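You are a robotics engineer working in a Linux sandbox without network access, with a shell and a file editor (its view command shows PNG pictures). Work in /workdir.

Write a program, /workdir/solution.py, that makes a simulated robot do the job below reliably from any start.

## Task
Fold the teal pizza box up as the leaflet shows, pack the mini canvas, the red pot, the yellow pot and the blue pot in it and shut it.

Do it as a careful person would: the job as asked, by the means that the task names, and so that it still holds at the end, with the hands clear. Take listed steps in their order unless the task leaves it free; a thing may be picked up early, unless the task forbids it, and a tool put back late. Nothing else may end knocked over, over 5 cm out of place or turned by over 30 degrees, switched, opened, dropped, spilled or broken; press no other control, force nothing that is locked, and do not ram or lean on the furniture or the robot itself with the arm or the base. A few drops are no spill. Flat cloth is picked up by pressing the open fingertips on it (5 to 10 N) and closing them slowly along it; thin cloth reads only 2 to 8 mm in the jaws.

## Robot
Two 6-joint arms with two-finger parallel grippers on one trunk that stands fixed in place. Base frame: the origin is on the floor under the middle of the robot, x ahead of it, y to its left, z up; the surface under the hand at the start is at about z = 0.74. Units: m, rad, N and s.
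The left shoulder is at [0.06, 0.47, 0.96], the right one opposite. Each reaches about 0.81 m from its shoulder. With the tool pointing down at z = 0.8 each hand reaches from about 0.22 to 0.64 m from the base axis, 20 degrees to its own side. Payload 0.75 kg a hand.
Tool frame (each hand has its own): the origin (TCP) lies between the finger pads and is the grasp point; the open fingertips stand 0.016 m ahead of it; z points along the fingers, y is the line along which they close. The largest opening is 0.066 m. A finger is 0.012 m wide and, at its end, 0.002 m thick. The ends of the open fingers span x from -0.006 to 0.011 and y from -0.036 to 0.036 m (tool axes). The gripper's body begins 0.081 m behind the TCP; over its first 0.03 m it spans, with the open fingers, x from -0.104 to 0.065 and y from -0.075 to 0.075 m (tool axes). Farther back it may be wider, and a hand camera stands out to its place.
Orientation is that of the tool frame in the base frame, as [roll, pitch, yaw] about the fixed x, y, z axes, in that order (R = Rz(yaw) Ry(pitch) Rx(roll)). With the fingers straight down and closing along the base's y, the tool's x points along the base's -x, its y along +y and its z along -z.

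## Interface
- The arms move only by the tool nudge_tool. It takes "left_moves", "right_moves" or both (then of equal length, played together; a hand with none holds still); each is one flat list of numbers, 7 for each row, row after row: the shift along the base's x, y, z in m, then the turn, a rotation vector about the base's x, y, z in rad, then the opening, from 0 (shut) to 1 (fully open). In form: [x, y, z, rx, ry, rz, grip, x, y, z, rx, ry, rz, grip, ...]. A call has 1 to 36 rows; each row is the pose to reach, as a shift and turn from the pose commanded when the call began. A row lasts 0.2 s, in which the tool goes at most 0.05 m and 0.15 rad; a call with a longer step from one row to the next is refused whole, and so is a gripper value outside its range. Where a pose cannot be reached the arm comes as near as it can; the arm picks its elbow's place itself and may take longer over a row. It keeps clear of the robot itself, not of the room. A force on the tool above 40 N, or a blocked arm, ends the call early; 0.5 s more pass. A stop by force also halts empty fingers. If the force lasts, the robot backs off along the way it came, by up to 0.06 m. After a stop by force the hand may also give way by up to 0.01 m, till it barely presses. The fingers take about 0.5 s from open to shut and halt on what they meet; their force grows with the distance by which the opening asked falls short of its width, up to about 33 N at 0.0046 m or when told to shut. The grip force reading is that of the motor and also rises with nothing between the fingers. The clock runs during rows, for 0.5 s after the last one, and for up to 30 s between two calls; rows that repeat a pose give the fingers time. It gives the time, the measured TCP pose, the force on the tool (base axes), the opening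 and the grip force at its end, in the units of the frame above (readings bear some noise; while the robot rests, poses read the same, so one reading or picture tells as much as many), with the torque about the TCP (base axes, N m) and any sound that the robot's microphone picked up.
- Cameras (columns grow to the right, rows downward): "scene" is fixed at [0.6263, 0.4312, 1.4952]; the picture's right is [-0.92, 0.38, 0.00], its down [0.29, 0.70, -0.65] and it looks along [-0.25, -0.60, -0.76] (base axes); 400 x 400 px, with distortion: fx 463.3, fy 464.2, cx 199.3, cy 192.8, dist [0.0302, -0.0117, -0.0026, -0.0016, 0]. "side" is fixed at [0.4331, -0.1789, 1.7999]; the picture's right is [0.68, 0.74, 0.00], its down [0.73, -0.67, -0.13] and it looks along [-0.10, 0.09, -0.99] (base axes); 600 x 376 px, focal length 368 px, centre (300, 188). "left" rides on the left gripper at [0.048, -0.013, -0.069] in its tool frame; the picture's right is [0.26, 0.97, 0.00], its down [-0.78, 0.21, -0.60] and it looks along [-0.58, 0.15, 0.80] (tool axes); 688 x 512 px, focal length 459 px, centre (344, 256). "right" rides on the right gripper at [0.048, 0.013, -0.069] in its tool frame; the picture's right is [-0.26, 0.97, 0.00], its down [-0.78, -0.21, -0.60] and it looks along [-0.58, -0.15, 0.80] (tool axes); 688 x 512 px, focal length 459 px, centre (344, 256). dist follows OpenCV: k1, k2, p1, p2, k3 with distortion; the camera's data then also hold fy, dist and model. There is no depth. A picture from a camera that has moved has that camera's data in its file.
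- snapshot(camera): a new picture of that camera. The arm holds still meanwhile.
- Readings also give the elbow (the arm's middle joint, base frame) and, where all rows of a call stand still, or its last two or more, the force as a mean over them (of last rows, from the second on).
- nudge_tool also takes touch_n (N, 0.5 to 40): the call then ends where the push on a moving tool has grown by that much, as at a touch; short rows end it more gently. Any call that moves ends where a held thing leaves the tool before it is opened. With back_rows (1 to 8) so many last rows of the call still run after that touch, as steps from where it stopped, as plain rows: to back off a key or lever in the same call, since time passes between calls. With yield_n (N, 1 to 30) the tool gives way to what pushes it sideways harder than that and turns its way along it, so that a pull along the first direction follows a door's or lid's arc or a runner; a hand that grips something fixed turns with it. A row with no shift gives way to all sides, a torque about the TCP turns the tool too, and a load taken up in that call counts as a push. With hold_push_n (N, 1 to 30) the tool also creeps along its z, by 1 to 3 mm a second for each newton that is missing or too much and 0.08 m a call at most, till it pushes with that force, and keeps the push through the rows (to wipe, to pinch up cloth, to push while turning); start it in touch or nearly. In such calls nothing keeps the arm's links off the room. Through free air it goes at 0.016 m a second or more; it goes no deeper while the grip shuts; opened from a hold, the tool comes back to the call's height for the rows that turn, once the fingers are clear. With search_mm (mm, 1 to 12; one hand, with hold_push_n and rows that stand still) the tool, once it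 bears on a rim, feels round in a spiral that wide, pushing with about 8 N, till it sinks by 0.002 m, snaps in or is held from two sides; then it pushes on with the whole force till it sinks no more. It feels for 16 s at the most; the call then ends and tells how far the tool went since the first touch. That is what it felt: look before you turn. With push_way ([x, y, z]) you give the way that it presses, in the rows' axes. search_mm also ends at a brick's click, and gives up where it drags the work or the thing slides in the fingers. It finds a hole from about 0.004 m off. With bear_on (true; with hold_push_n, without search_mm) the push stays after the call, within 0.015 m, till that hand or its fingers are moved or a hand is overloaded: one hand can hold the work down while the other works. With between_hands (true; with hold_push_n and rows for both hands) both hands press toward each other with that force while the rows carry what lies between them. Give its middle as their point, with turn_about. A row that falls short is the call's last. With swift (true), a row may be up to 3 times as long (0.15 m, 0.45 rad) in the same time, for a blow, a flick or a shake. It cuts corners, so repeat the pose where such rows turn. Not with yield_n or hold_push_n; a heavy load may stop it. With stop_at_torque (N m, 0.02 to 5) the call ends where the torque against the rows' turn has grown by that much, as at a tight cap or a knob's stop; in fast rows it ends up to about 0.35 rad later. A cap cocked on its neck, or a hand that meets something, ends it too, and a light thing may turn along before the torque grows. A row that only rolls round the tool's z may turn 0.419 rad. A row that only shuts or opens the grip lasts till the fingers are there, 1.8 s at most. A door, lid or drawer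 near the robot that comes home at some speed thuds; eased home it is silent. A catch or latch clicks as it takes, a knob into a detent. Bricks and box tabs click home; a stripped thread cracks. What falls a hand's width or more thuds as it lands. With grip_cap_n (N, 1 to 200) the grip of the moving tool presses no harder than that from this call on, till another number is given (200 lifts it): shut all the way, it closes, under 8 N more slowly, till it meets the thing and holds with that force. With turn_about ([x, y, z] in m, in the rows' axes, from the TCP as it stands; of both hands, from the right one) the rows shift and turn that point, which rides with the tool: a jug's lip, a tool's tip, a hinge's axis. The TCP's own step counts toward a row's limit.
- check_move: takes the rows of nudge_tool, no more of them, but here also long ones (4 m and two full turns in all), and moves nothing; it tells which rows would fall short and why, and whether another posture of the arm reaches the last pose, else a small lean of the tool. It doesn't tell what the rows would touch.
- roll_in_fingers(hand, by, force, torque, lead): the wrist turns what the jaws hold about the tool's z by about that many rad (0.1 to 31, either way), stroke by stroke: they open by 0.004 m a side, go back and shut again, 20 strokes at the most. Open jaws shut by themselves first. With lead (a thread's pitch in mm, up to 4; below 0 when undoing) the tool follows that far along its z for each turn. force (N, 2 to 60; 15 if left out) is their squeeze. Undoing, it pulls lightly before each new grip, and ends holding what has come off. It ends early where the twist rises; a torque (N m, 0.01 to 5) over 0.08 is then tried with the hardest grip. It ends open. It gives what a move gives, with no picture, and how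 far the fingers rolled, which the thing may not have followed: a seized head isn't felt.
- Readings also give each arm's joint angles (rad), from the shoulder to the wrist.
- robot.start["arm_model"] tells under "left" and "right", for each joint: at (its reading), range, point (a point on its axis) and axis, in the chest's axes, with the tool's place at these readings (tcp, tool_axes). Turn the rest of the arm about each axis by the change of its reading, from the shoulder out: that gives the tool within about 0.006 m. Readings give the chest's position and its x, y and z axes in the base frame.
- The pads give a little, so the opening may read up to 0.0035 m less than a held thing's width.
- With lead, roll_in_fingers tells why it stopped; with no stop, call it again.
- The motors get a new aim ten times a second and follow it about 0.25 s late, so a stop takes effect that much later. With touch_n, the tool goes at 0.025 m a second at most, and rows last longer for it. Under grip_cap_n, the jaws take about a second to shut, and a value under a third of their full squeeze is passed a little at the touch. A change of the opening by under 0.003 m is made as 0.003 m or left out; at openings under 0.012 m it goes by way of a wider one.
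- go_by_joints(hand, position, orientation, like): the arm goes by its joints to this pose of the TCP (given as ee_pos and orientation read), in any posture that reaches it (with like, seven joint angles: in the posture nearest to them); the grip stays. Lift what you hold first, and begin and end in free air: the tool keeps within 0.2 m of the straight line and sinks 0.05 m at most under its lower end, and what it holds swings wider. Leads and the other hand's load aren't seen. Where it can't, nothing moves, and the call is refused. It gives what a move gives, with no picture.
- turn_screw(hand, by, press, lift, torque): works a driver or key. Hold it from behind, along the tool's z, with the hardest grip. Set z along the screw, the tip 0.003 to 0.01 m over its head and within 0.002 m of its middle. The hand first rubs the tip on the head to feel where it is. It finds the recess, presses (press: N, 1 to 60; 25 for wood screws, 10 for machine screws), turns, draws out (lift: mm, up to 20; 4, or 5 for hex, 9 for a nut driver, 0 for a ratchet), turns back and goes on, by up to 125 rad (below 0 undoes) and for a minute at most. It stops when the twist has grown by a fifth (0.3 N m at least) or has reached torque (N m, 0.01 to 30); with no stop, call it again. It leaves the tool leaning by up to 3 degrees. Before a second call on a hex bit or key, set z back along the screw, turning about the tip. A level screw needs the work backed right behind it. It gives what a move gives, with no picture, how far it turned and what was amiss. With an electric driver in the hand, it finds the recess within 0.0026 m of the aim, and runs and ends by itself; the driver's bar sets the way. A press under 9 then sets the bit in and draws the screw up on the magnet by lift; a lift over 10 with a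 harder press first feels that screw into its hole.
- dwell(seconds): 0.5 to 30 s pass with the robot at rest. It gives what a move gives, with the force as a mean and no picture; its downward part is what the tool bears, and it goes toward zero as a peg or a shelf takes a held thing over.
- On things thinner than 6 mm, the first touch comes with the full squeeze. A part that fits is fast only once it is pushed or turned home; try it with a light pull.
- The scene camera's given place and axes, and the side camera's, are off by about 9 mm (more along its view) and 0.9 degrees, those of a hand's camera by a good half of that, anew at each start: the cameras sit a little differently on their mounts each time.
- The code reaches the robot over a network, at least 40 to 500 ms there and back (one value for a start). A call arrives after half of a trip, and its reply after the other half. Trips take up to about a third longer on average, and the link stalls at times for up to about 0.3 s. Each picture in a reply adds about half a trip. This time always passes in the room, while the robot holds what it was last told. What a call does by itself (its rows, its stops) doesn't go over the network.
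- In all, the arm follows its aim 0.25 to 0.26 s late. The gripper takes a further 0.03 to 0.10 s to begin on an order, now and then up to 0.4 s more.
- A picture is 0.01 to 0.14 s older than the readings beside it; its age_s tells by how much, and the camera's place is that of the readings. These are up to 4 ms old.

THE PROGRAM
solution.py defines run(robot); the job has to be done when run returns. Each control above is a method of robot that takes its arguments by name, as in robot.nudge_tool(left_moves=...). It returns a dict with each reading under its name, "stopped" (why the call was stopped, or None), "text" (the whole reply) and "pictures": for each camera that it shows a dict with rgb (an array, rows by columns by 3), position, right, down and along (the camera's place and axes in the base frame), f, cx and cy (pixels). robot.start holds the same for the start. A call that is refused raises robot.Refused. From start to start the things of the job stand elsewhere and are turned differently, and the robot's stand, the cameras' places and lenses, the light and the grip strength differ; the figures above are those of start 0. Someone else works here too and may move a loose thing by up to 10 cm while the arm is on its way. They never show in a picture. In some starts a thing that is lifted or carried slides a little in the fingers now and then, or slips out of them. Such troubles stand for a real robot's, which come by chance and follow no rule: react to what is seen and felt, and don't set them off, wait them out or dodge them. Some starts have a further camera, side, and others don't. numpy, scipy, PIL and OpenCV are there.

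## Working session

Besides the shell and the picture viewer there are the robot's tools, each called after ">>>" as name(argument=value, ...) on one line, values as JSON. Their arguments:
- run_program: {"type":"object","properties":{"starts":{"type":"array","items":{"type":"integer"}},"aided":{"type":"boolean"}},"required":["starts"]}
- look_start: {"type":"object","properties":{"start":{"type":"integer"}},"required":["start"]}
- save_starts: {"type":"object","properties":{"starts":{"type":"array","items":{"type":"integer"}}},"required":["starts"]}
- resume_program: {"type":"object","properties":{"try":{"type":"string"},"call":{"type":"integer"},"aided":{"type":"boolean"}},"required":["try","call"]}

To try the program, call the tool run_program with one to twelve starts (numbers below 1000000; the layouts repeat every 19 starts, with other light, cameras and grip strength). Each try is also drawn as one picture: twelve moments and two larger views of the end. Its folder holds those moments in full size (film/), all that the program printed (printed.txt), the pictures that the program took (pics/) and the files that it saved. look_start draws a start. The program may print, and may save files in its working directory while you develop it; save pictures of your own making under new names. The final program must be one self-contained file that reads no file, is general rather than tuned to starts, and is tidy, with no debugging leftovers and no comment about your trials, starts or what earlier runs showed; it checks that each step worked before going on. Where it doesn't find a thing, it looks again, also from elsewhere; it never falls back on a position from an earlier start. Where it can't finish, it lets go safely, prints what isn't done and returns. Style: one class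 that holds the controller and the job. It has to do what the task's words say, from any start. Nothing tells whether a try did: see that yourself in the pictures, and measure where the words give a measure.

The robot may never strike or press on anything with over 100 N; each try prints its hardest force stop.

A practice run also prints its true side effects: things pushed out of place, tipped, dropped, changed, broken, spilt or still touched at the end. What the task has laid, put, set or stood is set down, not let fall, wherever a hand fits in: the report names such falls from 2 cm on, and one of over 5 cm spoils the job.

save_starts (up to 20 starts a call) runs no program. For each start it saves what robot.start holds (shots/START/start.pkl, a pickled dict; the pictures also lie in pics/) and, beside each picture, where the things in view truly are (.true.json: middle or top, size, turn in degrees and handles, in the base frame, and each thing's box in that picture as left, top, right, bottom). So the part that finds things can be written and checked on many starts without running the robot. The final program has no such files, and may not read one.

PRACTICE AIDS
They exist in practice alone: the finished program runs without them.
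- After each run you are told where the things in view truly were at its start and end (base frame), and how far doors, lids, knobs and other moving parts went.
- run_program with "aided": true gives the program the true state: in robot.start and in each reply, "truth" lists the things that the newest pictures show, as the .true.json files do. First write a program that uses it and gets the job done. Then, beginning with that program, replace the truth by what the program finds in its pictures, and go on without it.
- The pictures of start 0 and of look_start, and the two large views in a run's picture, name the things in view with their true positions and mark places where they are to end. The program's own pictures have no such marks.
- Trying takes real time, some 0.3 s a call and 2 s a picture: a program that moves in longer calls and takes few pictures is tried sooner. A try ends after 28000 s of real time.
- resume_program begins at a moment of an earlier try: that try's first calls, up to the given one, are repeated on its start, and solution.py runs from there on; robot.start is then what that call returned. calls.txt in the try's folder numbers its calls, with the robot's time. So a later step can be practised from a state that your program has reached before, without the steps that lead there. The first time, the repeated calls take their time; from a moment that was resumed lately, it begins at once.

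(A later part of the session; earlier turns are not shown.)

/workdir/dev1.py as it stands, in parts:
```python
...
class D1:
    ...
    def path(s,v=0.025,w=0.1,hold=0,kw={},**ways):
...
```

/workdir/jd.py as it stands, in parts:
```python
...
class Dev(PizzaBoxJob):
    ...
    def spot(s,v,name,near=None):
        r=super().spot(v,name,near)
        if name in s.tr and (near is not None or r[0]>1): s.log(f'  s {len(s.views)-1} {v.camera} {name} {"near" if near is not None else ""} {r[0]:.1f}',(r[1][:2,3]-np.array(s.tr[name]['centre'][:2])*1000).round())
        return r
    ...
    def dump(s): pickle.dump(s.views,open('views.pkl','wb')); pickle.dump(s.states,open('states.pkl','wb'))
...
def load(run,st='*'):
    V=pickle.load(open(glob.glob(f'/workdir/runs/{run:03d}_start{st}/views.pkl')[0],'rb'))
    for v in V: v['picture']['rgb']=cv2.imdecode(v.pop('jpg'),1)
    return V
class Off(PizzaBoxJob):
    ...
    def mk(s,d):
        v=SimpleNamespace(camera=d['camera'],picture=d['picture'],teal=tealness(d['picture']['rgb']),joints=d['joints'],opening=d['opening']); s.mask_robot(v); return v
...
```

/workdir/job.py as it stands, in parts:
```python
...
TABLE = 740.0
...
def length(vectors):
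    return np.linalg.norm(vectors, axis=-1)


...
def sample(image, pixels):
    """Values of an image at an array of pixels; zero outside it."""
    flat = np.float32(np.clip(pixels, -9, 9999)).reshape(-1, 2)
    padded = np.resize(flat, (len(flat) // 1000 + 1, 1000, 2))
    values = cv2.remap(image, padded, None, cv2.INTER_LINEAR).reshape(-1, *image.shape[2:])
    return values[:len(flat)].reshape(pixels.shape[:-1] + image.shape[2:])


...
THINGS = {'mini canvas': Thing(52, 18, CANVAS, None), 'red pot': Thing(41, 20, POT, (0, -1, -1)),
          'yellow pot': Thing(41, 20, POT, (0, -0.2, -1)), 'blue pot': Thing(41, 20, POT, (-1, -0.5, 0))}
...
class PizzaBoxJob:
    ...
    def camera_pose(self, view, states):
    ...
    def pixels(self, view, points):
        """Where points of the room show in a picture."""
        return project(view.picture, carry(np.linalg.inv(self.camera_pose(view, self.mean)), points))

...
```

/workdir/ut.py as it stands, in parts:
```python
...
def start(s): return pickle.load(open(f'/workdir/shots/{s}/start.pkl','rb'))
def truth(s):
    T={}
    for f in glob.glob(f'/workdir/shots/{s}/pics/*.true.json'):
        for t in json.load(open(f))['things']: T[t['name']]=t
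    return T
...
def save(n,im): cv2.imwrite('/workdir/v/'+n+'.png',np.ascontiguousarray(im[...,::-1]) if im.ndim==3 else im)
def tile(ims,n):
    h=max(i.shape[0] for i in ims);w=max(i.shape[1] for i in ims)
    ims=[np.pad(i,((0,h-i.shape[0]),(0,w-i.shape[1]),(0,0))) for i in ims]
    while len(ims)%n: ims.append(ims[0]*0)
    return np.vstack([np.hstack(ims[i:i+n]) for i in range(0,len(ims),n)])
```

```bash
cd /workdir; cat src/f_fold.py
```

```text
    # --------------------------------------------------------------------------- folding

    def inspect(self, *sights):
        """Look at the box from these sights (hand, x, y, look, height) and work in its frame."""
        views = [self.peer(hand, self.in_room(x, y, 20), self.box_place()[2] + look, height)
                 for hand, x, y, look, height in sights]
        self.track_box(*views)
        self.frame = box_pose(self.mean)
        return views

    def hold(self, hand, x, y, turn):
        """Keep the box in place under the open fingertips."""
        height = 3.5 + 4.8 * abs(turn[2, 0])
        self.glide(hand, self.at((x, y, 100), turn, OPEN))
        self.move(hand, self.at((x, y, 12), turn))
        self.settle(hand)
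        self.move(hand, self.at((x, y, height + 1), turn, force=-2 * Z),
                  self.at((x, y, height), turn, force=-20 * Z), step=6)
        self.arms[hand].busy = True

    def release(self, hand):
        self.arms[hand].busy = False
        self.rise(hand, 110)

    def clamp(self, hand, aim, name, thickness, force):
        """Shut the jaws on a panel and make sure that it is between them."""
        self.move(hand, aim._replace(opening=0), wait=4, grip_cap_n=force)
        if not 0.9 < self.width(hand) < thickness + 3:
            raise Setback(f'the {name} is not in the jaws')

    def lift_side(self, name):
        """Work a flat side up: one fingertip stays on the base while the other lifts its edge.

        The edge slips off a fingertip at a steep roll, but the crease keeps a little of every
        lift, so that each grip is deeper than the last, until the jaws can shut on the side.
        """
        hand, outward = 'right', PANELS[name].outward
        inner = outward * (SIDE_HINGE - 7) + Y * (55 - 15 * outward[0])
        level, wide = 9.0, 65.0

        def aim(roll, span, grip=None, push=20, height=4.5, yaw=0):
            turn = spin(Z, yaw) @ tool(-90, roll, bearing(-outward))
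            lever = 14 * turn[:3, 2] - np.sign(turn[:3, 1] @ outward) * turn[:3, 1] * span / 2
            torque = np.clip((roll - level - 1.5) / 4, 0, 1) * np.cross(lever, -push * Z)
            return self.finger_at(inner + height * Z, turn, -outward, span, grip and max(grip, 0),
                                  force=-push * Z, torque=torque)

        def arc(start, end, *spans, **load):
            return [aim(roll, *spans, **load) for roll in np.linspace(start, end, int(abs(end - start) / 5) + 2)[1:]]

        def tipping():
            return self.reading[f'{hand}_torque'] @ self.frame[:3, :3] @ np.cross(Z, outward)

        roll = -1.5
        self.make_room(hand, carry(self.frame, inner))
        self.glide(hand, aim(roll, wide, push=0, height=80))
        self.move(hand, aim(roll, wide, push=0, height=12))
        self.settle(hand)
        self.move(hand, aim(roll, wide, push=2, height=5), aim(roll, wide), step=6)
        while tipping() < 0 and roll < 4:
            roll += 1.5
            self.move(hand, aim(roll, wide))
        while tipping() > -0.15 and roll > -9:
            roll -= 0.7
            self.move(hand, aim(roll, wide))
        level, lifts, risen = roll + 0.4, 0, max(self.angle(name), 0)
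        for _ in range(16):
            roll, span = level + 1.2 * (risen > 3), 8.5 + WALL * cos(risen)
            self.move(hand, aim(roll, wide), aim(roll, span, span - 9), wait=2, grip_cap_n=10 if risen < 15 else 15)
            for _ in range(3):
                if self.squeeze(hand) <= 6:
                    self.move(hand, aim(roll, self.width(hand) - 3, self.width(hand) - 9), wait=2)
            span = self.width(hand)
            inset = span - WALL * cos(risen)
            if lifts and risen < 12 and inset < 3:
                self.move(hand, aim(roll, span, wide), aim(roll, wide), aim(roll, wide, push=0, height=8))
                inner = inner - outward * (6 - inset)
                self.move(hand, aim(roll, wide, push=0, height=8), aim(roll, wide, push=2, height=5), aim(roll, wide))
                continue
            gain = 3 if risen > 24 else 0
            while gain > 2.5 and span >= 8:
                self.move(hand, aim(roll, span - 1, span - 9, yaw=7), aim(roll, span - 3, span - 12, yaw=-7),
                          aim(roll, span - 4, span - 12), turn=8)
                gain, span = span - self.width(hand), self.width(hand)
            if span < 8:
                break
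            top = (9, 12, 14, 18, 26, 46)[min(lifts, 5)]
            parts = np.linspace(0, 1, top // 5 + 2)[1:]
            spans = span - 7 * (1 - cos(top)) * parts ** 2
            self.move(hand, *(aim(roll + top * part, now, now - 9) for part, now in zip(parts, spans)), turn=4.6)
            if self.squeeze(hand) > 3 or (risen > 24 and self.width(hand) < span - 12):
                rest, span = max(risen, 0.57 * (risen + 1.1 * top - 12)), self.width(hand)
                back, risen, lifts = roll + rest - risen + 2.5, rest, lifts + 1
                self.move(hand, *arc(roll + top, back, span, span - 9),
                          *(aim(back, now, push=12) for now in np.linspace(span, wide, 4)[1:]),
                          *arc(back, level + 1, wide))
            else:
                risen, lifts = max(risen - 2, 0), max(lifts - 1, 0)
                self.move(hand, *[aim(roll + top, span, wide, push=12)] * 2,
                          *arc(roll + top, roll + 8, span, wide, push=12),
                          aim(roll + 8, wide), *arc(roll + 8, level + 1, wide))
        else:
            self.expect({name: risen}, 10)
            raise Setback(f'the {name} does not come up')
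        level, inner = -5, outward * (SIDE_HINGE - HALF_CARD) + inner * Y
        self.move(hand, *arc(1, 46, 3, 0, push=6))
        self.move(hand, *arc(46, 0, 3, 0, push=4))
        self.move(hand, aim(0, 45, push=0, height=9))
        self.rise(hand, 90)
        self.expect({name: 62}, 8)

    def set_side(self, name):
        """Push a raised side far over with one finger, so that it springs back to upright."""
        hand, outward = 'right', PANELS[name].outward

        def aim(angle, push=0, room=0):
            along, normal = outward * cos(angle) + Z * sin(angle), Z * cos(angle) - outward * sin(angle)
            point = (outward * (SIDE_HINGE + (WALL - 38) * max(cos(angle), 0)) + 30 * Y + HALF_CARD * Z
                     + 38 * along - (2 + room) * normal)
            return self.finger_at(point, tool(-90), outward, OPEN, force=push * normal)

        start = aim(np.clip(self.angle(name) - 7, 45, 70), room=8)
        self.glide(hand, start._replace(pose=shift(70 * Z) @ start.pose))
        self.move(hand, start)
        self.settle(hand)
        self.move(hand, *(aim(angle, np.interp(angle, (65, 110, 136, 152), (0, 3, 3, 7)))
                          for angle in np.linspace(65, 152, 8)), step=15, wait=2)
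        self.pause(9)
        self.move(hand, *(aim(angle, np.interp(angle, (85, 125), (0, 3))) for angle in (135, 118, 101, 85)),
                  aim(70, room=5), step=20)
        self.rise(hand, 100)
        self.expect({name: 87}, 6)
        self.expect({name.replace('side', end): -11 for end in ('front ear', 'back ear')}, 3)

    def fold_sides(self):
        sides = ('left side', 'right side')
        for name in sides:
            if self.angle(name) < 45:
                self.slide_blank(FOR_SIDES, 14, 5)
                x = PANELS[name].outward[0] * 90
                self.inspect(('right', x, 40, -135, 150), ('right', x, -30, -90, 90))
                self.lift_side(name)
                self.disturb(4, 2)
        self.inspect(('right', 0, 0, -90, 170), ('left', 0, -60, 120, 170))
        if min(map(self.angle, sides)) < 40:
            raise Setback('a side has not come up')
        self.park('right')
        self.hold('left', 0, -172, tool(90, 25, 270))
        for name in sides:
            if self.angle(name) < 82:
                self.set_side(name)
        self.release('left')
        self.disturb(3, 1)
        self.inspect(('right', 0, 0, -90, 170), ('left', 0, -60, 120, 170))
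        if min(map(self.angle, sides)) < 80:
            raise Setback('a side does not stay upright')

    def on_panel(self, name, grip, angles):
        """Where a pose on a panel of the flat blank gets to, with some creases at other angles."""
        state = self.mean.copy()
        for crease, angle in angles.items():
            state[CREASE[crease]] = angle
        return panel_poses(state)[list(PANELS).index(name)] @ grip

    def fold_ear(self, hand, name):
        """Clamp an ear from above and swing it far round, so that it springs back to square."""
        side = PANELS[name].parent
        x, y = PANELS[side].outward[0], PANELS[name].outward[1]
        grip = jaws((x * (SIDE_HINGE + 32), y * (EAR_HINGE + 42), 0), -x * X, y * Z)

        def aim(angle, opening, lift=0):
            return Aim(shift(lift * Z) @ self.on_panel(name, grip, {side: 90, name: angle}), opening)

        start = self.angle(name)
        self.glide(hand, aim(start, 50, 70))
        self.move(hand, aim(start, 50))
        self.settle(hand)
        self.clamp(hand, aim(start, 0), name, 3, 12)
        self.move(hand, *(aim(angle, 0) for angle in np.linspace(start, 150, 16)), turn=8)
        self.pause(7)
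        held = self.width(hand) > 0.9
        self.move(hand, *(aim(angle, 0) for angle in np.linspace(150, 90, 7)), turn=8)
        self.move(hand, aim(90, 30), wait=1)
        self.rise(hand, 100)
        self.expect({name: 88 if held else 50}, 4 if held else 25)
        if not held:
            raise Setback(f'the {name} has slipped from the jaws')

    def fold_front_ears(self):
        self.slide_blank(FOR_FRONT, 9, 3)
        self.inspect(('right', 0, 60, -120, 140), ('left', -50, -100, 150, 150), ('left', 40, -100, 90, 110))
        self.park('left')
        self.hold('right', 0, 120, tool(-90, 30, 90))
        for name in ('right front ear', 'left front ear'):
            if self.angle(name) < 78:
                self.fold_ear('left', name)
        self.release('right')
        self.disturb(3, 1)

    def raise_front_wall(self):
        """Tip the blank by a side, slide a finger under its front and push the wall upright."""
        def side_aim(tilt, opening, lift=0, push=0):
            tipped = about(-SIDE_HINGE * X, -Y, tilt) @ shift((SIDE_HINGE, 30, 18 + lift)) @ tool(90)
            return self.at(np.zeros(3), tipped, opening, force=-push * Z)

        def finger(reach, angle, lean):
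            point = (60, -END_HINGE - reach * cos(angle), HALF_CARD + reach * sin(angle))
            return self.finger_at(point, tool(180, lean, 270), -Y, OPEN)

        self.inspect(('right', 40, 0, -120, 130), ('left', 30, -130, 130, 140))
        self.park('left')
        self.glide('right', side_aim(0, 45, 85))
        self.move('right', side_aim(0, 45))
        self.settle('right')
        self.clamp('right', side_aim(0, 0), 'right side', 3, 25)
        self.arms['right'].busy, self.arms['right'].unload = True, side_aim(0, 0)
        self.glide('left', finger(170, 30, 58))
        self.move('left', finger(135, 11.5, 58))
        self.settle('left')
        self.move('right', side_aim(9, 0), side_aim(18, 0))
        self.move('left', finger(92, 17, 58), grip_cap_n=200)
        self.move('right', side_aim(9, 0), side_aim(0, 0), side_aim(0, 0, push=18))
        self.move('left', *(finger(*way) for way in ((75, 30, 58), (60, 45, 58), (48, 65, 52), (44, 85, 48), (44, 93, 45))),
                  step=12)
        self.pause(4)
        self.move('left', *(finger(*way) for way in ((44, 80, 48), (48, 55, 52), (60, 35, 58), (130, 25, 58))))
        self.move('right', side_aim(0, 0), side_aim(0, 30), wait=1)
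        self.arms['right'].unload = None
        self.release('right')
        self.expect({'front wall': 48}, 8)
        self.expect({'wall top': 1, 'inner wall': 1}, 2)
        self.disturb(5, 3)

    def curl_front_wall(self):
        """Push the wall top and the inner wall over with one finger, the other backing the wall."""
        def aim(wall, top, inner, lean, opening):
            def way(angle):
                return Z * sin(angle) - Y * cos(angle)

            normal = way(wall + top + inner + 90)
            point = (HALF_CARD * Z - END_HINGE * Y + 51 * way(wall) + ROOF * way(wall + top)
                     + 36 * way(wall + top + inner) - 2 * normal)
            opening = opening or np.clip(point[1] + 95 + max(point[2] - 38, 0), 10, OPEN)
            return self.finger_at(point, tool(180, lean, 270), Y, opening, force=4.4 * min(1, top / 14) * normal)

        self.park('left')
        self.hold('right', 0, 55, tool(-90, 30, 90))
        start = self.finger_at((0, -200, 55), tool(180, 50, 270), Y, 40)
        self.glide('left', start._replace(pose=shift(50 * Z - 20 * self.frame[:3, 1]) @ start.pose))
        self.move('left', start)
        for way in ((52, 0, 0, 50, 40), (70, 5, 4, 50, 50), (85, 15, 10, 45, 60), (90, 40, 12, 30, 66),
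                    (90, 75, 12, 15, 66), (90, 90, 35, 5, None), (90, 90, 60, 0, None), (90, 90, 78, 0, None)):
            self.move('left', aim(*way), step=12, grip_cap_n=200)
        self.expect({'front wall': 90, 'wall top': 75, 'inner wall': 100}, 3)

    def latch_front_wall(self):
        """Draw the doubled wall down between the jaws and press on its top till the tabs click."""
        def aim(y, height, opening, push=0):
            return self.at((0, y, height), tool(180), opening, force=-push * Z)

        self.sounds = ''
        self.move('left', aim(-87.5, 24, 0), wait=3, grip_cap_n=14)
        if not 6 < self.width('left') < 16:
            raise Setback('the front wall is not in the jaws')
        for _ in range(3):
            self.move('left', aim(-87.5, 20, 0, 10), aim(-87.5, 14, 0, 18), aim(-87.5, 10, 0, 18), step=4, wait=2)
            if self.width('left') < 9.6:
                break
            self.move('left', aim(-87.5, 14, 0), aim(-87.5, 14, 22), aim(-87.5, 26, 22), aim(-87.5, 26, 0), wait=3)
        self.move('left', aim(-87.5, 12, 0), aim(-87.5, 12, 30), wait=2)
        self.move('left', aim(-87.5, 75, 30))
        self.release('right')
        self.move('right', self.at((0, 170, 110), tool(-90, 30, 90)))
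        self.move('left', aim(-85.5, 75, 0), aim(-85.5, 62, 0), wait=1)
        self.settle('left')
        self.move('left', aim(-85.5, 54, 0, 3), aim(-85.5, 54, 0, 20), step=4, wait=3)
        self.move('left', aim(-85.5, 56, 0), aim(-85.5, 100, 0))
        self.expect({'front wall': 89.5, 'wall top': 82, 'inner wall': 97}, 1)
        self.disturb(3, 1)
        if 'click' not in self.sounds:
            raise Setback('the tabs have not clicked')

    def fold_front_wall(self):
        if self.angle('front wall') < 30:
            self.raise_front_wall()
        self.inspect(('right', 0, 0, -120, 160), ('left', 0, -120, 150, 150))
        if self.angle('front wall') < 30:
            raise Setback('the front wall has not come up')
        self.curl_front_wall()
        self.latch_front_wall()

    def front_grip(self, opening, push=0, lift=0):
        """The aim at which the left hand holds the box by its front wall."""
        return self.at((0, -88, 22 + lift), tool(180), opening, force=-push * Z)

    def grab_front(self):
        self.glide('left', self.front_grip(40, lift=75))
        self.move('left', self.front_grip(40))
        self.settle('left')
        self.clamp('left', self.front_grip(0), 'front wall', 9, 22)
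        self.arms['left'].busy = True
        self.carry_box(self.box_place())

    def tipped(self):
        """How far the left hand has tipped the box up."""
        return np.degrees(np.arcsin(self.frame[2, 1]))

    def lead_box(self, level, tilt):
        """Take it that the left hand brings the box to a level pose, tipped up over its front edge."""
        frame = level @ about(FRONT_EDGE, X, tilt)
        pose = frame @ np.linalg.inv(self.frame) @ box_pose(self.mean)
        self.frame = frame
        self.mean[BOX] = *pose[:3, 3], np.degrees(np.arcsin(pose[2, 1])), 0, bearing(pose[:3, 0]) % 360
        self.assume(LEVEL, self.mean[LEVEL] if tilt else (TABLE, 0, 0), (4, 2.5, 1) if tilt else (0.3, 0.1, 0.1))
        self.arms['left'].unload = Aim(level @ np.linalg.inv(frame) @ self.front_grip(0).pose)
        return self.front_grip(0, 8)

    def carry_box(self, place, tilt=0):
        """Slide the box to a place by its front wall and tip it up so far."""
        tipped = self.tipped()
        start = self.frame @ about(FRONT_EDGE, X, -tipped)
        aims = [self.lead_box(between(start, laid(place), part), tipped + part * (tilt - tipped))
                for part in (0.25, 0.5, 0.75, 1)]
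        self.move('left', *(Aim(aim.pose) for aim in aims), aims[-1], step=12, turn=4)
        self.disturb(2, 1 + length(difference(start, laid(place))[0]) / 25)
        if self.width('left') < 5:
            raise Setback('the front wall has slipped from the jaws')

    def drop_front(self):
        self.move('left', self.front_grip(0), self.front_grip(28), wait=1)
        self.arms['left'].unload = None
        self.release('left')

    def fold_back_ears(self):
        self.inspect(('right', 0, 90, -120, 150), ('left', 0, -80, 130, 130))
        self.grab_front()
        for name in ('right back ear', 'left back ear'):
            if self.angle(name) < 78:
                self.fold_ear('right', name)

    def watch_lid(self):
        """Look at the lid from above, while the left hand holds the box."""
        self.park('right')
        target = self.on_panel('lid', shift(250 * Y), {})[:3, 3]
        self.track_box(self.view('scene'), self.peer('right', target, self.box_place()[2] - 150, 170))

    def take_panel(self, name, grip):
        """Bring the right jaws over a panel's edge and shut them on it."""
        aim = Aim(self.on_panel(name, grip, {}), OPEN)
        self.glide('right', aim._replace(pose=aim.pose @ shift(-BACK_OFF * Z)))
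        self.move('right', aim)
        self.settle('right')
        self.clamp('right', aim, name, 3, 25)

    def swing(self, name, grip, crease, top, rest):
        """With a panel in the right jaws, turn a crease far over, let it take a set and let go."""
        def arc(start, end):
            angles = np.linspace(start, end, int(abs(end - start) / 8) + 2)
            return [Aim(self.on_panel(name, grip, {crease: angle})) for angle in angles]

        self.move('right', *arc(self.angle(crease), top), turn=8)
        self.pause(7)
        held = self.width('right') > 0.9
        self.move('right', *arc(top, rest), turn=8)
        self.move('right', Aim(self.goal('right'), 34), wait=1)
        self.move('right', Aim(self.goal('right') @ shift(-BACK_OFF * Z)))
        self.expect({crease: rest}, 5 if held else 25)
        if not held:
            raise Setback(f'the {name} has slipped from the jaws')

    def take_box(self):
        if not self.arms['left'].busy:
            self.inspect(('right', 0, 90, -120, 170), ('left', 0, -80, 130, 130))
            self.grab_front()

    def raise_lid(self):
        """Tip the box up to get hold of the flap, and swing the back wall and the lid upright."""
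        self.take_box()
        self.carry_box(FOR_LID)
        self.carry_box(FOR_LID, np.clip(34 - self.angle('back wall'), 0, 34))
        self.expect({'back wall': self.angle('back wall') - 2, 'lid': -1}, 2)
        self.watch_lid()
        self.take_panel('flap', FLAP_GRIP)
        ways, tipped, angle = {'left': [], 'right': []}, self.tipped(), self.angle('back wall')
        for part in np.linspace(0, 1, 7)[1:]:
            ways['left'].append(self.lead_box(laid(FOR_LID), tipped * (1 - part)))
            self.mean[CREASE['back wall']] = angle + (50 - angle) * part
            ways['right'].append(Aim(self.on_panel('flap', FLAP_GRIP, {})))
        self.move_both(ways, step=15, turn=4)
        self.swing('flap', FLAP_GRIP, 'back wall', 100, 38)
        self.expect({'lid': 0, 'flap': 0}, 4)
        self.watch_lid()
        if self.angle('back wall') + self.angle('lid') < 20:
            raise Setback('the lid does not stay up')

    def fold_wings(self):
        """Clamp each wing slantwise from the lid's free end, so that the hand can swing it far over."""
        self.take_box()
        self.carry_box(FOR_LID, np.clip(53 - self.angle('back wall') - self.angle('lid'), 0, 30))
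        self.watch_lid()
        for name, x in (('right wing', 1), ('left wing', -1)):
            if self.angle(name) < 82:
                grip = jaws((x * (WING_HINGE + 24), 271, 0), -heading(90 - 32 * x), -x * Z)
                self.take_panel(name, grip)
                self.swing(name, grip, name, 152, 88)
                self.expect({'flap': -19}, 8)

    def fold_flap(self):
        self.take_box()
        self.carry_box(FOR_LID)
        self.watch_lid()
        self.take_panel('flap', FLAP_GRIP)
        self.swing('flap', FLAP_GRIP, 'flap', 120, 70)
```

```bash
cd /workdir; cat src/g_end.py jd.py mk.sh ut.py sv.py; cat solution.py
```

```text
    # --------------------------------------------------------------------------- packing

    def plan_packing(self, name):
        """The most upright way for the left hand to take a thing and set it in its berth."""
        berth = carry(box_pose(self.mean), (*BERTHS[name], 2 * HALF_CARD))
        for lean in range(0, 26, 5):
            grasp = self.grasp('left', name, lean)
            for look in (90, 105) if grasp is not None else ():
                motion = self.delivery(name, grasp, berth, self.box_place()[2] + look)
                if self.reaches('left', motion @ grasp, shift(OVER_WALL * Z) @ motion @ grasp,
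                                shift(OVER_WALL * Z) @ grasp):
                    return grasp, motion
        return None

    def packed(self, name):
        """Whether a thing lies in the box, clear of where the wings and the flap will go."""
        points = carry(np.linalg.inv(box_pose(self.mean)) @ self.places[name], THINGS[name].points)
        return abs(points[:, :2]).max() < 76

    def pack(self, name):
        if self.arms['left'].busy:
            self.carry_box(FOR_PACKING)
            self.drop_front()
            self.inspect(('right', 0, 120, -120, 190), ('left', 0, -40, 130, 150), ('left', 0, 0, 90, 100))
        for _ in range(4):
            self.locate(name)
            if self.packed(name):
                return
            plan = self.plan_packing(name)
            if plan:
                self.transfer('left', name, *plan, OVER_WALL)
            else:
                self.set_aside(name, self.box_points(), 630)
        raise Setback(f'the {name} is not in the box')

    def shut(self):
        """Push the lid over with the right hand while a left finger tucks the flap in."""
        def left(y, height, force=(0, 0, 0)):
            return self.at((0, y, height), tool(180, 45, 270), 0, force=force)

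        def right(angle, reach, lean, room=0, push=0):
            wall = about(END_HINGE * Y + HALF_CARD * Z, X, min(angle, 90))
            lid = wall @ about((END_HINGE + WALL) * Y + HALF_CARD * Z, X, max(angle - 90, 0))
            point = carry(lid, (0, END_HINGE + WALL + reach, HALF_CARD - 2 - room))
            return self.finger_at(point, tool(180, lean, 90), -Y, np.interp(angle, (95, 130), (OPEN, 0)),
                                  force=push * lid[:3, 2])

        self.take_box()
        self.carry_box(FOR_LID)
        self.drop_front()
        self.inspect(('right', 0, 150, -120, 200), ('left', 0, -60, 130, 140))
        self.park('right')
        self.glide('left', left(-84, 85))
        self.move('left', left(-84, 60), left(-84, 54, -8 * Z), step=8)
        self.arms['left'].busy = True
        self.glide('right', right(40, 260, 45))
        self.move('right', right(20, 230, 58), right(20, 162, 58))
        for way in ((45, 158, 58), (70, 150, 50), (90, 130, 38), (110, 100, 30), (130, 85, 25), (145, 80, 25), (158, 80, 25)):
            self.move('right', right(*way, push=1), step=12)
        self.move('left', left(-100, 62), left(-105, 92))
        self.move('left', left(-68, 98, 2 * Y), step=8)
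        self.move_both({'left': [left(-76, 62, 2 * Y)], 'right': [right(170, 80, 25, push=2)]}, step=6)
        self.move('left', left(-110, 66), left(-140, 100))
        self.move('right', right(180, 80, 25, push=10), step=5, wait=2)
        self.pause(7)
        self.move('right', right(180, 80, 25, room=2), right(180, 80, 25, room=60), step=10)
        self.arms['left'].busy = False
        self.expect({'back wall': 89, 'lid': 92, 'flap': 86}, 3)
        self.disturb(5, 2)
        self.inspect(('right', 0, 0, -120, 180), ('left', 0, -40, 110, 150))
        if abs(self.angle('back wall') + self.angle('lid') - 181) > 5:
            raise Setback('the lid is not shut')

    # --------------------------------------------------------------------------- the job

    def let_go(self):
        """Set down what the hands hold, open them and take them away."""
        for hand in ('right', 'left'):
            arm = self.arms[hand]
            moves = [lambda: self.move(hand, arm.unload, step=12)] if arm.unload else []
            moves += [lambda: self.move(hand, Aim(self.tip(hand), min(self.width(hand) + 16, OPEN)), wait=2),
                      lambda: self.move(hand, Aim(self.goal(hand) @ shift(-45 * Z)), step=15),
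                      lambda: self.park(hand)]
            for move in moves:
                with suppress(Setback):
                    move()
            arm.busy, arm.unload = False, None
        self.assume(LEVEL, (TABLE, 0, 0), (0.3, 0.1, 0.1))

    def steps(self):
        yield 'finding the blank', self.find_blank
        for hand in ('right', 'left'):
            yield f'sighting the {hand} arm', partial(self.calibrate, hand)
        yield 'finding the things', self.find_things
        yield 'making room', self.clear_workplace
        yield 'raising the sides', self.fold_sides
        yield 'turning the front ears in', self.fold_front_ears
        yield 'locking the front wall', self.fold_front_wall
        yield 'turning the back ears in', self.fold_back_ears
        yield 'raising the lid', self.raise_lid
        yield 'folding the wings', self.fold_wings
        yield 'folding the flap', self.fold_flap
        for name in THINGS:
            yield f'packing the {name}', partial(self.pack, name)
        yield 'shutting the box', self.shut

    def attempt(self, step):
        """Do a step; after a setback let go and try again. Gives the last setback if it fails."""
        for _ in range(4):
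            try:
                return step()
            except Setback as setback:
                trouble = setback
                self.let_go()
                self.disturb(8, 4)
        return trouble

    def run(self):
        steps = list(self.steps())
        for done, (title, step) in enumerate(steps):
            trouble = self.attempt(step)
            if trouble:
                print(f'Stopped at {title}: {trouble}. Not done: {", ".join(name for name, _ in steps[done:])}.')
                return
        for hand in SIDE:
            with suppress(Setback):
                self.park(hand)
        print('The box is folded, packed and shut.')


def run(robot):
    PizzaBoxJob(robot).run()
import sys,pickle,copy,time,glob,traceback
from job import *
import job,ut
SH={'right side':'Rs','left side':'Ls','right front ear':'Rfe','left front ear':'Lfe','right back ear':'Rbe','left back ear':'Lbe','front wall':'fw','wall top':'top','inner wall':'iw','back wall':'bw','lid':'lid','right wing':'Rw','left wing':'Lw','flap':'flap'}
def tname(n): return n.replace('teal pizza box ','').replace('lid wing','wing').replace('lid flap','flap')
class Dev(PizzaBoxJob):
    def __init__(s,robot,state=None):
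        s.n=0; s.tr={}; s.fresh={}; s.views=[]; s.states={}; s.logf=open('log.txt','w',buffering=1); s.title=''; s.fails=[]
        super().__init__(robot)
        if state:
            S=pickle.load(open(glob.glob(f'/workdir/runs/{state[0]:03d}_start{state[1]}/states.pkl')[0],'rb')); s.__dict__.update(S[state[2]])
        s.upd(robot.start)
    def log(s,*a): print(s.n,*a,file=s.logf)
    def upd(s,r):
        if r.get('truth'): s.fresh={tname(t['name']):t for t in r['truth']}; s.tr.update(s.fresh)
    def call(s,control,**k):
        r=super().call(control,**k); s.n+=1; s.upd(r)
        x=[l[:150] for l in r['text'].split('\n') if 'reach' in l or 'heard' in l or 'short' in l]
        if r.get('stopped') or x: s.log('!!',r.get('stopped'),x)
        return r
    def tb(s):
        t=s.tr.get('teal pizza box')
        return t and np.r_[np.array(t['centre'][:2])*1000,t['yaw'],t['tilt']]
    def truth(s):
        t=s.tb()
        if t is None: return ''
        return f"| {t[0]:.0f},{t[1]:.0f},{t[2]%360:.0f}"+(f' t{t[3]:.0f}' if t[3]>1 else '')+' '+' '.join(f"{v}={s.tr[k]['now']:.0f}" for k,v in SH.items() if k in s.fresh and abs(s.tr[k]['now'])>1.5)
    def err(s):
        t=s.tb()
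        if t is None: return ''
        e=s.box_place()-t[:3]
        return f"e({e[0]:.0f},{e[1]:.0f},{wrap(e[2]):.1f},t{s.mean[BOX][3]-t[3]:.0f}) "+' '.join(f"{v}{s.angle(k)-s.tr[k]['now']:+.0f}" for k,v in SH.items() if k in s.fresh and abs(s.angle(k)-s.tr[k]['now'])>3.5)
    def move_both(s,ways,**k):
        try: super().move_both(ways,**k)
        finally:
            f=sys._getframe(1); f=f.f_back if f.f_code.co_name=='move' else f; I=np.linalg.inv(s.frame); s.keep()
            s.log(f'  m {f.f_code.co_name}:{f.f_lineno}',*(f"{h[0]}{(I@s.tip(h))[:3,3].round().astype(int)} e{(I[:3,:3]@(s.tip(h)-s.goal(h))[:3,3]).round().astype(int)} o{s.width(h):.1f}/{s.squeeze(h):.0f}" for h in ways),s.truth())
    def absorb(s,v):
        r=super().absorb(v); s.log(f'  v {len(s.views)-1} {v.camera} {r}',s.err()); return r
    def spot(s,v,name,near=None):
        r=super().spot(v,name,near)
        if name in s.tr and (near is not None or r[0]>1): s.log(f'  s {len(s.views)-1} {v.camera} {name} {"near" if near is not None else ""} {r[0]:.1f}',(r[1][:2,3]-np.array(s.tr[name]['centre'][:2])*1000).round())
        return r
    def view(s,camera,reply=None):
        v=super().view(camera,reply); v.n=s.n; p=dict(v.picture)
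        s.views.append(dict(camera=camera,jpg=cv2.imencode('.png',p.pop('rgb'))[1],picture=p,joints=getattr(v,'joints',None),opening=getattr(v,'opening',None),truth=copy.deepcopy(s.tr),fresh=list(s.fresh),n=s.n,mean=s.mean.copy(),cov=s.cov.copy(),title=s.title))
        return v
    def keep(s): s.states[s.n]=copy.deepcopy({k:v for k,v in s.__dict__.items() if k not in('robot','views','states','reading','logf','fresh','arms','tr')}|dict(arms={h:SimpleNamespace(**dict(vars(a),backdrop=-1.0)) for h,a in s.arms.items()},tr={k:v for k,v in s.tr.items() if k in THINGS or k=='teal pizza box'}))
    def dump(s): pickle.dump(s.views,open('views.pkl','wb')); pickle.dump(s.states,open('states.pkl','wb'))
    def go(s,first=0,last=99,tries=4):
        try:
            for k,(title,step) in list(enumerate(s.steps()))[first:last+1]:
                s.title=title; n=[0]
                def wrapped():
                    n[0]+=1
                    if n[0]>tries: raise KeyboardInterrupt
                    try: step()
                    except Setback as e:
                        tb=traceback.extract_tb(e.__traceback__); s.log('SETBACK',e,[f'{f.name}:{f.lineno}' for f in tb[1:] if 'job' in f.filename],s.truth()); s.fails.append(f'{k}:{s.n}:{str(e)[:50]}'); raise
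                t=s.attempt(wrapped); s.keep(); s.log(f'STEP {k} {title} t={s.reading["clock"]:.0f}',s.truth(),s.err())
                if t: print('FAILED',k,end=' '); break
            else:
                for h in SIDE: s.park(h)
        except KeyboardInterrupt: print('FAILED',k,end=' ')
        except Exception: print(traceback.format_exc()[-500:])
        finally: s.dump(); print(s.fails,s.truth())
def load(run,st='*'):
    V=pickle.load(open(glob.glob(f'/workdir/runs/{run:03d}_start{st}/views.pkl')[0],'rb'))
    for v in V: v['picture']['rgb']=cv2.imdecode(v.pop('jpg'),1)
    return V
class Off(PizzaBoxJob):
    "offline replay"
    def __init__(s):
        class R: start=ut.start(17)
        super().__init__(R)
    def mk(s,d):
        v=SimpleNamespace(camera=d['camera'],picture=d['picture'],teal=tealness(d['picture']['rgb']),joints=d['joints'],opening=d['opening']); s.mask_robot(v); return v
    def draw(s,v,g=.7):
        im=(255*(v.picture['rgb']/255)**g).astype(np.uint8); pn,e=s.visible_edges(v,s.mean)
        for u in project(v.picture,on_panels(s.panels_in_camera(v,s.mean),pn,e[0])): cv2.circle(im,tuple(np.int32(u*8).tolist()),12,(255,255,0),-1,shift=3)
        if v.camera in SIDE:
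            for k in(-1,1): cv2.polylines(im,[np.int32(project(v.picture,carry(s.tip_in_camera(v,s.mean),finger_outline(v.opening,k))))],False,(255,0,255))
        return im
def truebox(T):
    b=ut.boxpose({('teal pizza box '+k if 'teal' not in k else k).replace(' flap',' lid flap'):t for k,t in T.items()}); return np.array([b[0]*1000,b[1]*1000,np.degrees(b[2])])
cd /workdir; cat src/*.py > job.py
import pickle,json,glob,cv2,numpy as np
from scipy.spatial.transform import Rotation as Rot
np.set_printoptions(precision=4,suppress=True,linewidth=170)
def start(s): return pickle.load(open(f'/workdir/shots/{s}/start.pkl','rb'))
def truth(s):
    T={}
    for f in glob.glob(f'/workdir/shots/{s}/pics/*.true.json'):
        for t in json.load(open(f))['things']: T[t['name']]=t
    return T
def boxpose(T):
    "x,y,yaw fitted to the part centres"
    if isinstance(T,list): T={t['name']:t for t in T}
    L={'left side':(-86.5,0),'right side':(86.5,0),'inner wall':(0,-149.4),'right front ear':(112.6,-88.3),'left front ear':(-112.6,-88.3),'left back ear':(-112.6,88.3),'right back ear':(112.6,88.3),'wall top':(0,-142.5),'front wall':(0,-91.5),'back wall':(0,91.5),'lid':(0,142.8),'lid flap':(0,315.9)}
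    A=[(0,0)];B=[T['teal pizza box']['centre'][:2]]
    for k,v in L.items():
        if 'teal pizza box '+k in T: A.append(v);B.append(T['teal pizza box '+k]['pivot'][:2])
    A=np.array(A)/1000;B=np.array(B); a=A-A.mean(0);b=B-B.mean(0)
    th=np.arctan2((a[:,0]*b[:,1]-a[:,1]*b[:,0]).sum(),(a*b).sum())
    R=np.array([[np.cos(th),-np.sin(th)],[np.sin(th),np.cos(th)]])
    return np.r_[B.mean(0)-R@A.mean(0),th]
def proj(p,X):
    d=X-p['position']; z=d@p['along']; x=d@p['right']/z; y=d@p['down']/z
    if 'dist' in p:
        k1,k2,p1,p2,k3=p['dist']; r=x*x+y*y; g=1+k1*r+k2*r*r+k3*r**3
        x,y=x*g+2*p1*x*y+p2*(r+2*x*x),y*g+p1*(r+2*y*y)+2*p2*x*y
    return np.stack([p['f']*x+p['cx'],p.get('fy',p['f'])*y+p['cy']],-1)
def rect(p,bp,sc=2,ext=(-170,170,-230,390),z=0.743):
    xs=np.arange(ext[0],ext[1],1/sc)/1000; ys=np.arange(ext[3],ext[2],-1/sc)/1000
    x,y=np.meshgrid(xs,ys); c,s=np.cos(bp[2]),np.sin(bp[2])
    X=np.stack([bp[0]+c*x-s*y,bp[1]+s*x+c*y,x*0+z],-1)
    u=proj(p,X).astype(np.float32)
    return cv2.remap(p['rgb'],u[...,0],u[...,1],cv2.INTER_CUBIC)
def save(n,im): cv2.imwrite('/workdir/v/'+n+'.png',np.ascontiguousarray(im[...,::-1]) if im.ndim==3 else im)
def tile(ims,n):
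    h=max(i.shape[0] for i in ims);w=max(i.shape[1] for i in ims)
    ims=[np.pad(i,((0,h-i.shape[0]),(0,w-i.shape[1]),(0,0))) for i in ims]
    while len(ims)%n: ims.append(ims[0]*0)
    return np.vstack([np.hstack(ims[i:i+n]) for i in range(0,len(ims),n)])
import sys,glob,os
from ut import *
r=sorted(glob.glob('/workdir/runs/*'))[-1] if len(sys.argv)<2 or sys.argv[1]=='-' else glob.glob('/workdir/runs/'+sys.argv[1]+'*')[0]
F=[f for f in sorted(glob.glob(r+'/pics/*.png')) if not os.path.basename(f).startswith('000')]
if len(sys.argv)>2: F=eval('F['+sys.argv[2]+']')
n=3 if len(F)<=6 else 4 if len(F)<=16 else 5; w=1500//n
I=[]
for f in F:
    im=cv2.imread(f)[...,::-1]; im=(255*(im/255)**0.7).astype(np.uint8)
    k=min(w/im.shape[1],w*.75/im.shape[0]); im=cv2.resize(im,None,fx=k,fy=k,interpolation=cv2.INTER_AREA)
    cv2.putText(im,os.path.basename(f)[:-4],(3,14),0,0.5,(255,255,0),1); I.append(im)
save('a',tile(I,n)); print(r)
import sys; sys.path.insert(0,'/workdir')
from jd import *
def run(robot):
    Dev(robot).go(0,5,tries=2)
```

```bash
cd /workdir; ls -la --time-style=full-iso runs/064_start36 | head -20; ls -la --time-style=full-iso runs/064_start36/pics | awk '{print $7,$9}' | grep png | head -70 | tr '\n' ' '; echo; grep -c . runs/064_start36/calls.txt; grep STEP runs/064_start36/log.txt; nproc; free -m
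```

```text
total 26604
drwxr-xr-x  4 agent agent     4096 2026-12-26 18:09:06.487457051 +0000 .
drwxr-xr-x 78 agent agent     4096 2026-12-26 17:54:42.955425489 +0000 ..
-rw-r--r--  1 agent agent     5242 1970-01-01 00:00:00.000000000 +0000 calls.txt
drwxr-xr-x  2 agent agent     4096 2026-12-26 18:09:06.459457050 +0000 film
-rw-r--r--  1 agent agent  1261939 1970-01-01 00:00:00.000000000 +0000 film.png
-rw-r--r--  1 agent agent    13090 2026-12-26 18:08:34.780007875 +0000 log.txt
drwxr-xr-x  2 agent agent     4096 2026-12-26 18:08:31.659693061 +0000 pics
-rw-r--r--  1 agent agent       45 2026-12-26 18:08:38.131456014 +0000 printed.txt
-rw-r--r--  1 agent agent      106 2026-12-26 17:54:42.837948803 +0000 solution.py
-rw-r--r--  1 agent agent  5989027 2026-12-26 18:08:38.127456014 +0000 states.pkl
-rw-r--r--  1 agent agent 19935155 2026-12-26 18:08:38.111456013 +0000 views.pkl
00:00:00.000000000 000_left.png 00:00:00.000000000 000_right.png 00:00:00.000000000 000_scene.png 00:00:00.000000000 000_side.png 00:00:00.000000000 008_scene.png 00:00:00.000000000 011_right.png 00:00:00.000000000 015_right.png 00:00:00.000000000 019_right.png 00:00:00.000000000 022_right.png 00:00:00.000000000 026_right.png 00:00:00.000000000 030_right.png 00:00:00.000000000 033_right.png 00:00:00.000000000 037_right.png 00:00:00.000000000 041_right.png 00:00:00.000000000 045_right.png 00:00:00.000000000 051_left.png 00:00:00.000000000 055_left.png 00:00:00.000000000 058_left.png 00:00:00.000000000 062_left.png 00:00:00.000000000 065_left.png 00:00:00.000000000 070_left.png 00:00:00.000000000 073_left.png 00:00:00.000000000 078_left.png 00:00:00.000000000 081_scene.png 00:00:00.000000000 084_left.png 00:00:00.000000000 088_left.png 00:00:00.000000000 092_left.png 00:00:00.000000000 095_left.png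 00:00:00.000000000 098_scene.png 00:00:00.000000000 101_left.png 00:00:00.000000000 105_left.png 00:00:00.000000000 109_left.png 00:00:00.000000000 112_left.png 00:00:00.000000000 116_left.png 00:00:00.000000000 130_right.png 00:00:00.000000000 133_right.png 00:00:00.000000000 137_right.png 00:00:00.000000000 189_right.png 00:00:00.000000000 192_right.png 00:00:00.000000000 237_right.png 00:00:00.000000000 243_left.png 00:00:00.000000000 270_right.png 00:00:00.000000000 275_left.png 
239
13 STEP 0 finding the blank t=17 | 408,-32,177  e(-27,16,2.3,t-0) 
37 STEP 1 sighting the right arm t=60 | 408,-32,177  e(-26,17,2.3,t0) 
63 STEP 2 sighting the left arm t=101 | 408,-32,177  e(-2,2,-0.5,t0) 
96 STEP 3 finding the things t=153 | 408,-32,177  e(-2,2,-0.5,t0) 
96 STEP 4 making room t=153 | 408,-32,177  e(-2,2,-0.5,t0) 
237 STEP 5 raising the sides t=419 | 414,-71,171 Rs=86 Ls=87 Rfe=-6 Lfe=-12 Rbe=-7 e(-3,1,-0.4,t0) Rfe-4 Rbe-4
2
               total        used        free      shared  buff/cache   available
Mem:            3984         321        3554          13         330        3663
Swap:              0           0           0
```

```bash
cd /workdir; cat > potdata.py <<'E'
from jd import *
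import pickle,os
# collect top views round each thing from all recorded views
out=[]
for run,sts in((63,(19,20,21,22,23,26,29,31,32,33)),(64,(36,38,50,52))):
    for st in sts:
        V=load(run,st); o=Off()
        for i,d in enumerate(V):
            if 'mean' not in d: continue
            o.mean=d['mean']; o.cov=d['cov']; v=o.mk(d)
            for name in THINGS:
                if name not in d['truth']: continue
                c=np.array(d['truth'][name]['centre'])*1000; c[2]=TABLE+THINGS[name].height
                px=o.pixels(v,c[None]); 
                cam=o.camera_pose(v,o.mean)
                if sample(v.free,px)[0]<.9 or (np.linalg.inv(cam)@np.r_[c,1])[2]<0: continue
                x,y=np.mgrid[-40:40,-40:40]; P=np.stack([x+c[0],y+c[1],0*x+c[2]],-1)
                top=sample(v.picture['rgb'],o.pixels(v,P))
                sc,pose=o.spot(v,name,c)
                out.append(dict(run=run,st=st,i=i,name=name,cam=d['camera'],top=top,dist=length(c-cam[:3,3]),sc=sc,err=length((pose[:3,3]-c)[:2])))
pickle.dump(out,open('v/potdata.pkl','wb'))
print(len(out))
E
python potdata.py; python - <<'E'
import pickle,cv2,numpy as np,sys
sys.path.insert(0,'/workdir')
import ut
D=pickle.load(open('/workdir/v/potdata.pkl','rb'))
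I=[]
for d in D:
    if d['name']=='yellow pot':
        im=cv2.resize(d['top'],None,fx=1.5,fy=1.5); cv2.putText(im,f"{d['st']} {d['cam'][0]} {d['dist']:.0f}",(1,10),0,.35,(0,255,255),1);cv2.putText(im,f"{d['sc']:.1f} e{d['err']:.0f}",(1,117),0,.35,(0,255,255),1); I.append(im)
print(len(I)); ut.save('a',ut.tile(I,12))
E
```

```text
493
109
```

View /workdir/v/a.png

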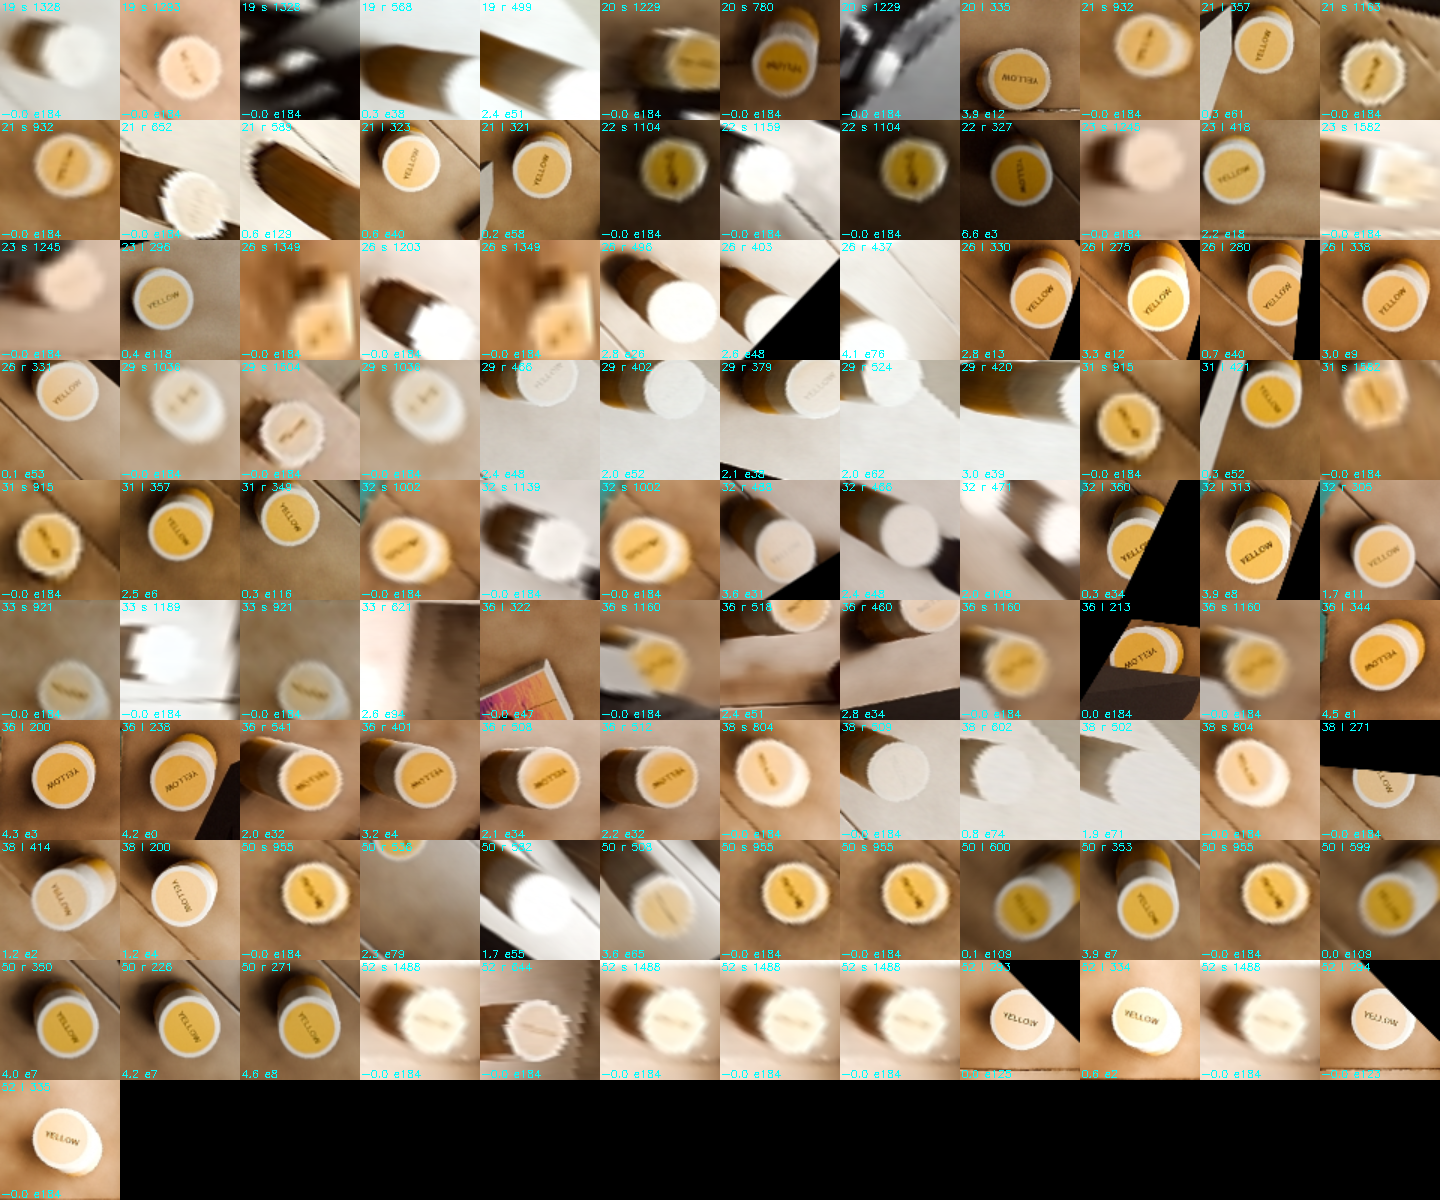

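```bash
cd /workdir; python - <<'E'
import ut
N={}
for s in range(19):
    T=ut.truth(s)
    for k,t in T.items():
        if 'pizza' not in k: N.setdefault(k,[]).append((s,*[round(c*1000) for c in t['centre'][:2]]))
for k,v in N.items(): print(k,len(v),' '.join(f'{s}:{x},{y}' for s,x,y in v))
for s in range(19):
    p=ut.start(s)['pictures']['scene']; print(s,(p['position']*1000).round(),round(p['f']),p['rgb'].shape[:2],end=' | ')
E
```

```text
mini canvas 19 0:594,-101 1:441,362 2:603,239 3:527,7 4:603,300 5:558,223 6:607,53 7:663,163 8:531,21 9:349,244 10:627,188 11:396,239 12:581,79 13:643,84 14:456,225 15:358,278 16:610,157 17:551,341 18:342,317
red pot 19 0:593,110 1:559,237 2:365,129 3:323,90 4:546,208 5:631,282 6:400,166 7:460,-36 8:410,120 9:358,360 10:498,257 11:303,223 12:379,-24 13:501,175 14:549,230 15:536,221 16:446,144 17:433,311 18:538,286
yellow pot 19 0:407,128 1:314,322 2:526,153 3:575,-98 4:446,249 5:459,271 6:570,-175 7:548,-28 8:505,-145 9:541,223 10:311,74 11:517,323 12:585,-19 13:508,-71 14:248,323 15:606,325 16:581,10 17:379,222 18:465,304
blue pot 19 0:509,50 1:449,219 2:455,30 3:437,189 4:395,387 5:390,257 6:603,168 7:361,-34 8:622,143 9:253,263 10:467,76 11:569,210 12:485,-26 13:550,-1 14:368,413 15:448,252 16:569,-136 17:285,218 18:352,211
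leaflet 3 0:645,-400 3:557,-502 13:584,-426
0 [ 626.  431. 1495.] 463 (400, 400) | 1 [-218.  414. 1366.] 395 (400, 400) | 2 [ 490.  658. 1574.] 458 (400, 400) | 3 [ 308.  663. 1451.] 551 (400, 400) | 4 [ 194. -813. 1352.] 429 (400, 400) | 5 [ 388.  547. 1658.] 470 (400, 400) | 6 [-357. -157. 1478.] 390 (400, 400) | 7 [1040. -170. 1565.] 362 (400, 400) | 8 [ 989.  145. 1524.] 336 (400, 400) | 9 [ -39. -776. 1908.] 509 (400, 400) | 10 [ 699.  521. 1593.] 358 (400, 400) | 11 [ -599. -1086.  1705.] 551 (400, 400) | 12 [ 978.  -97. 1590.] 321 (400, 400) | 13 [ 286.  792. 1705.] 551 (400, 400) | 14 [ 738. -970. 1540.] 551 (400, 400) | 15 [ 406. -766. 1486.] 425 (400, 400) | 16 [ 331.  734. 1415.] 541 (400, 400) | 17 [ 153. -712. 1401.] 419 (400, 400) | 18 [   66. -1033.  1544.] 507 (400, 400) | 
```

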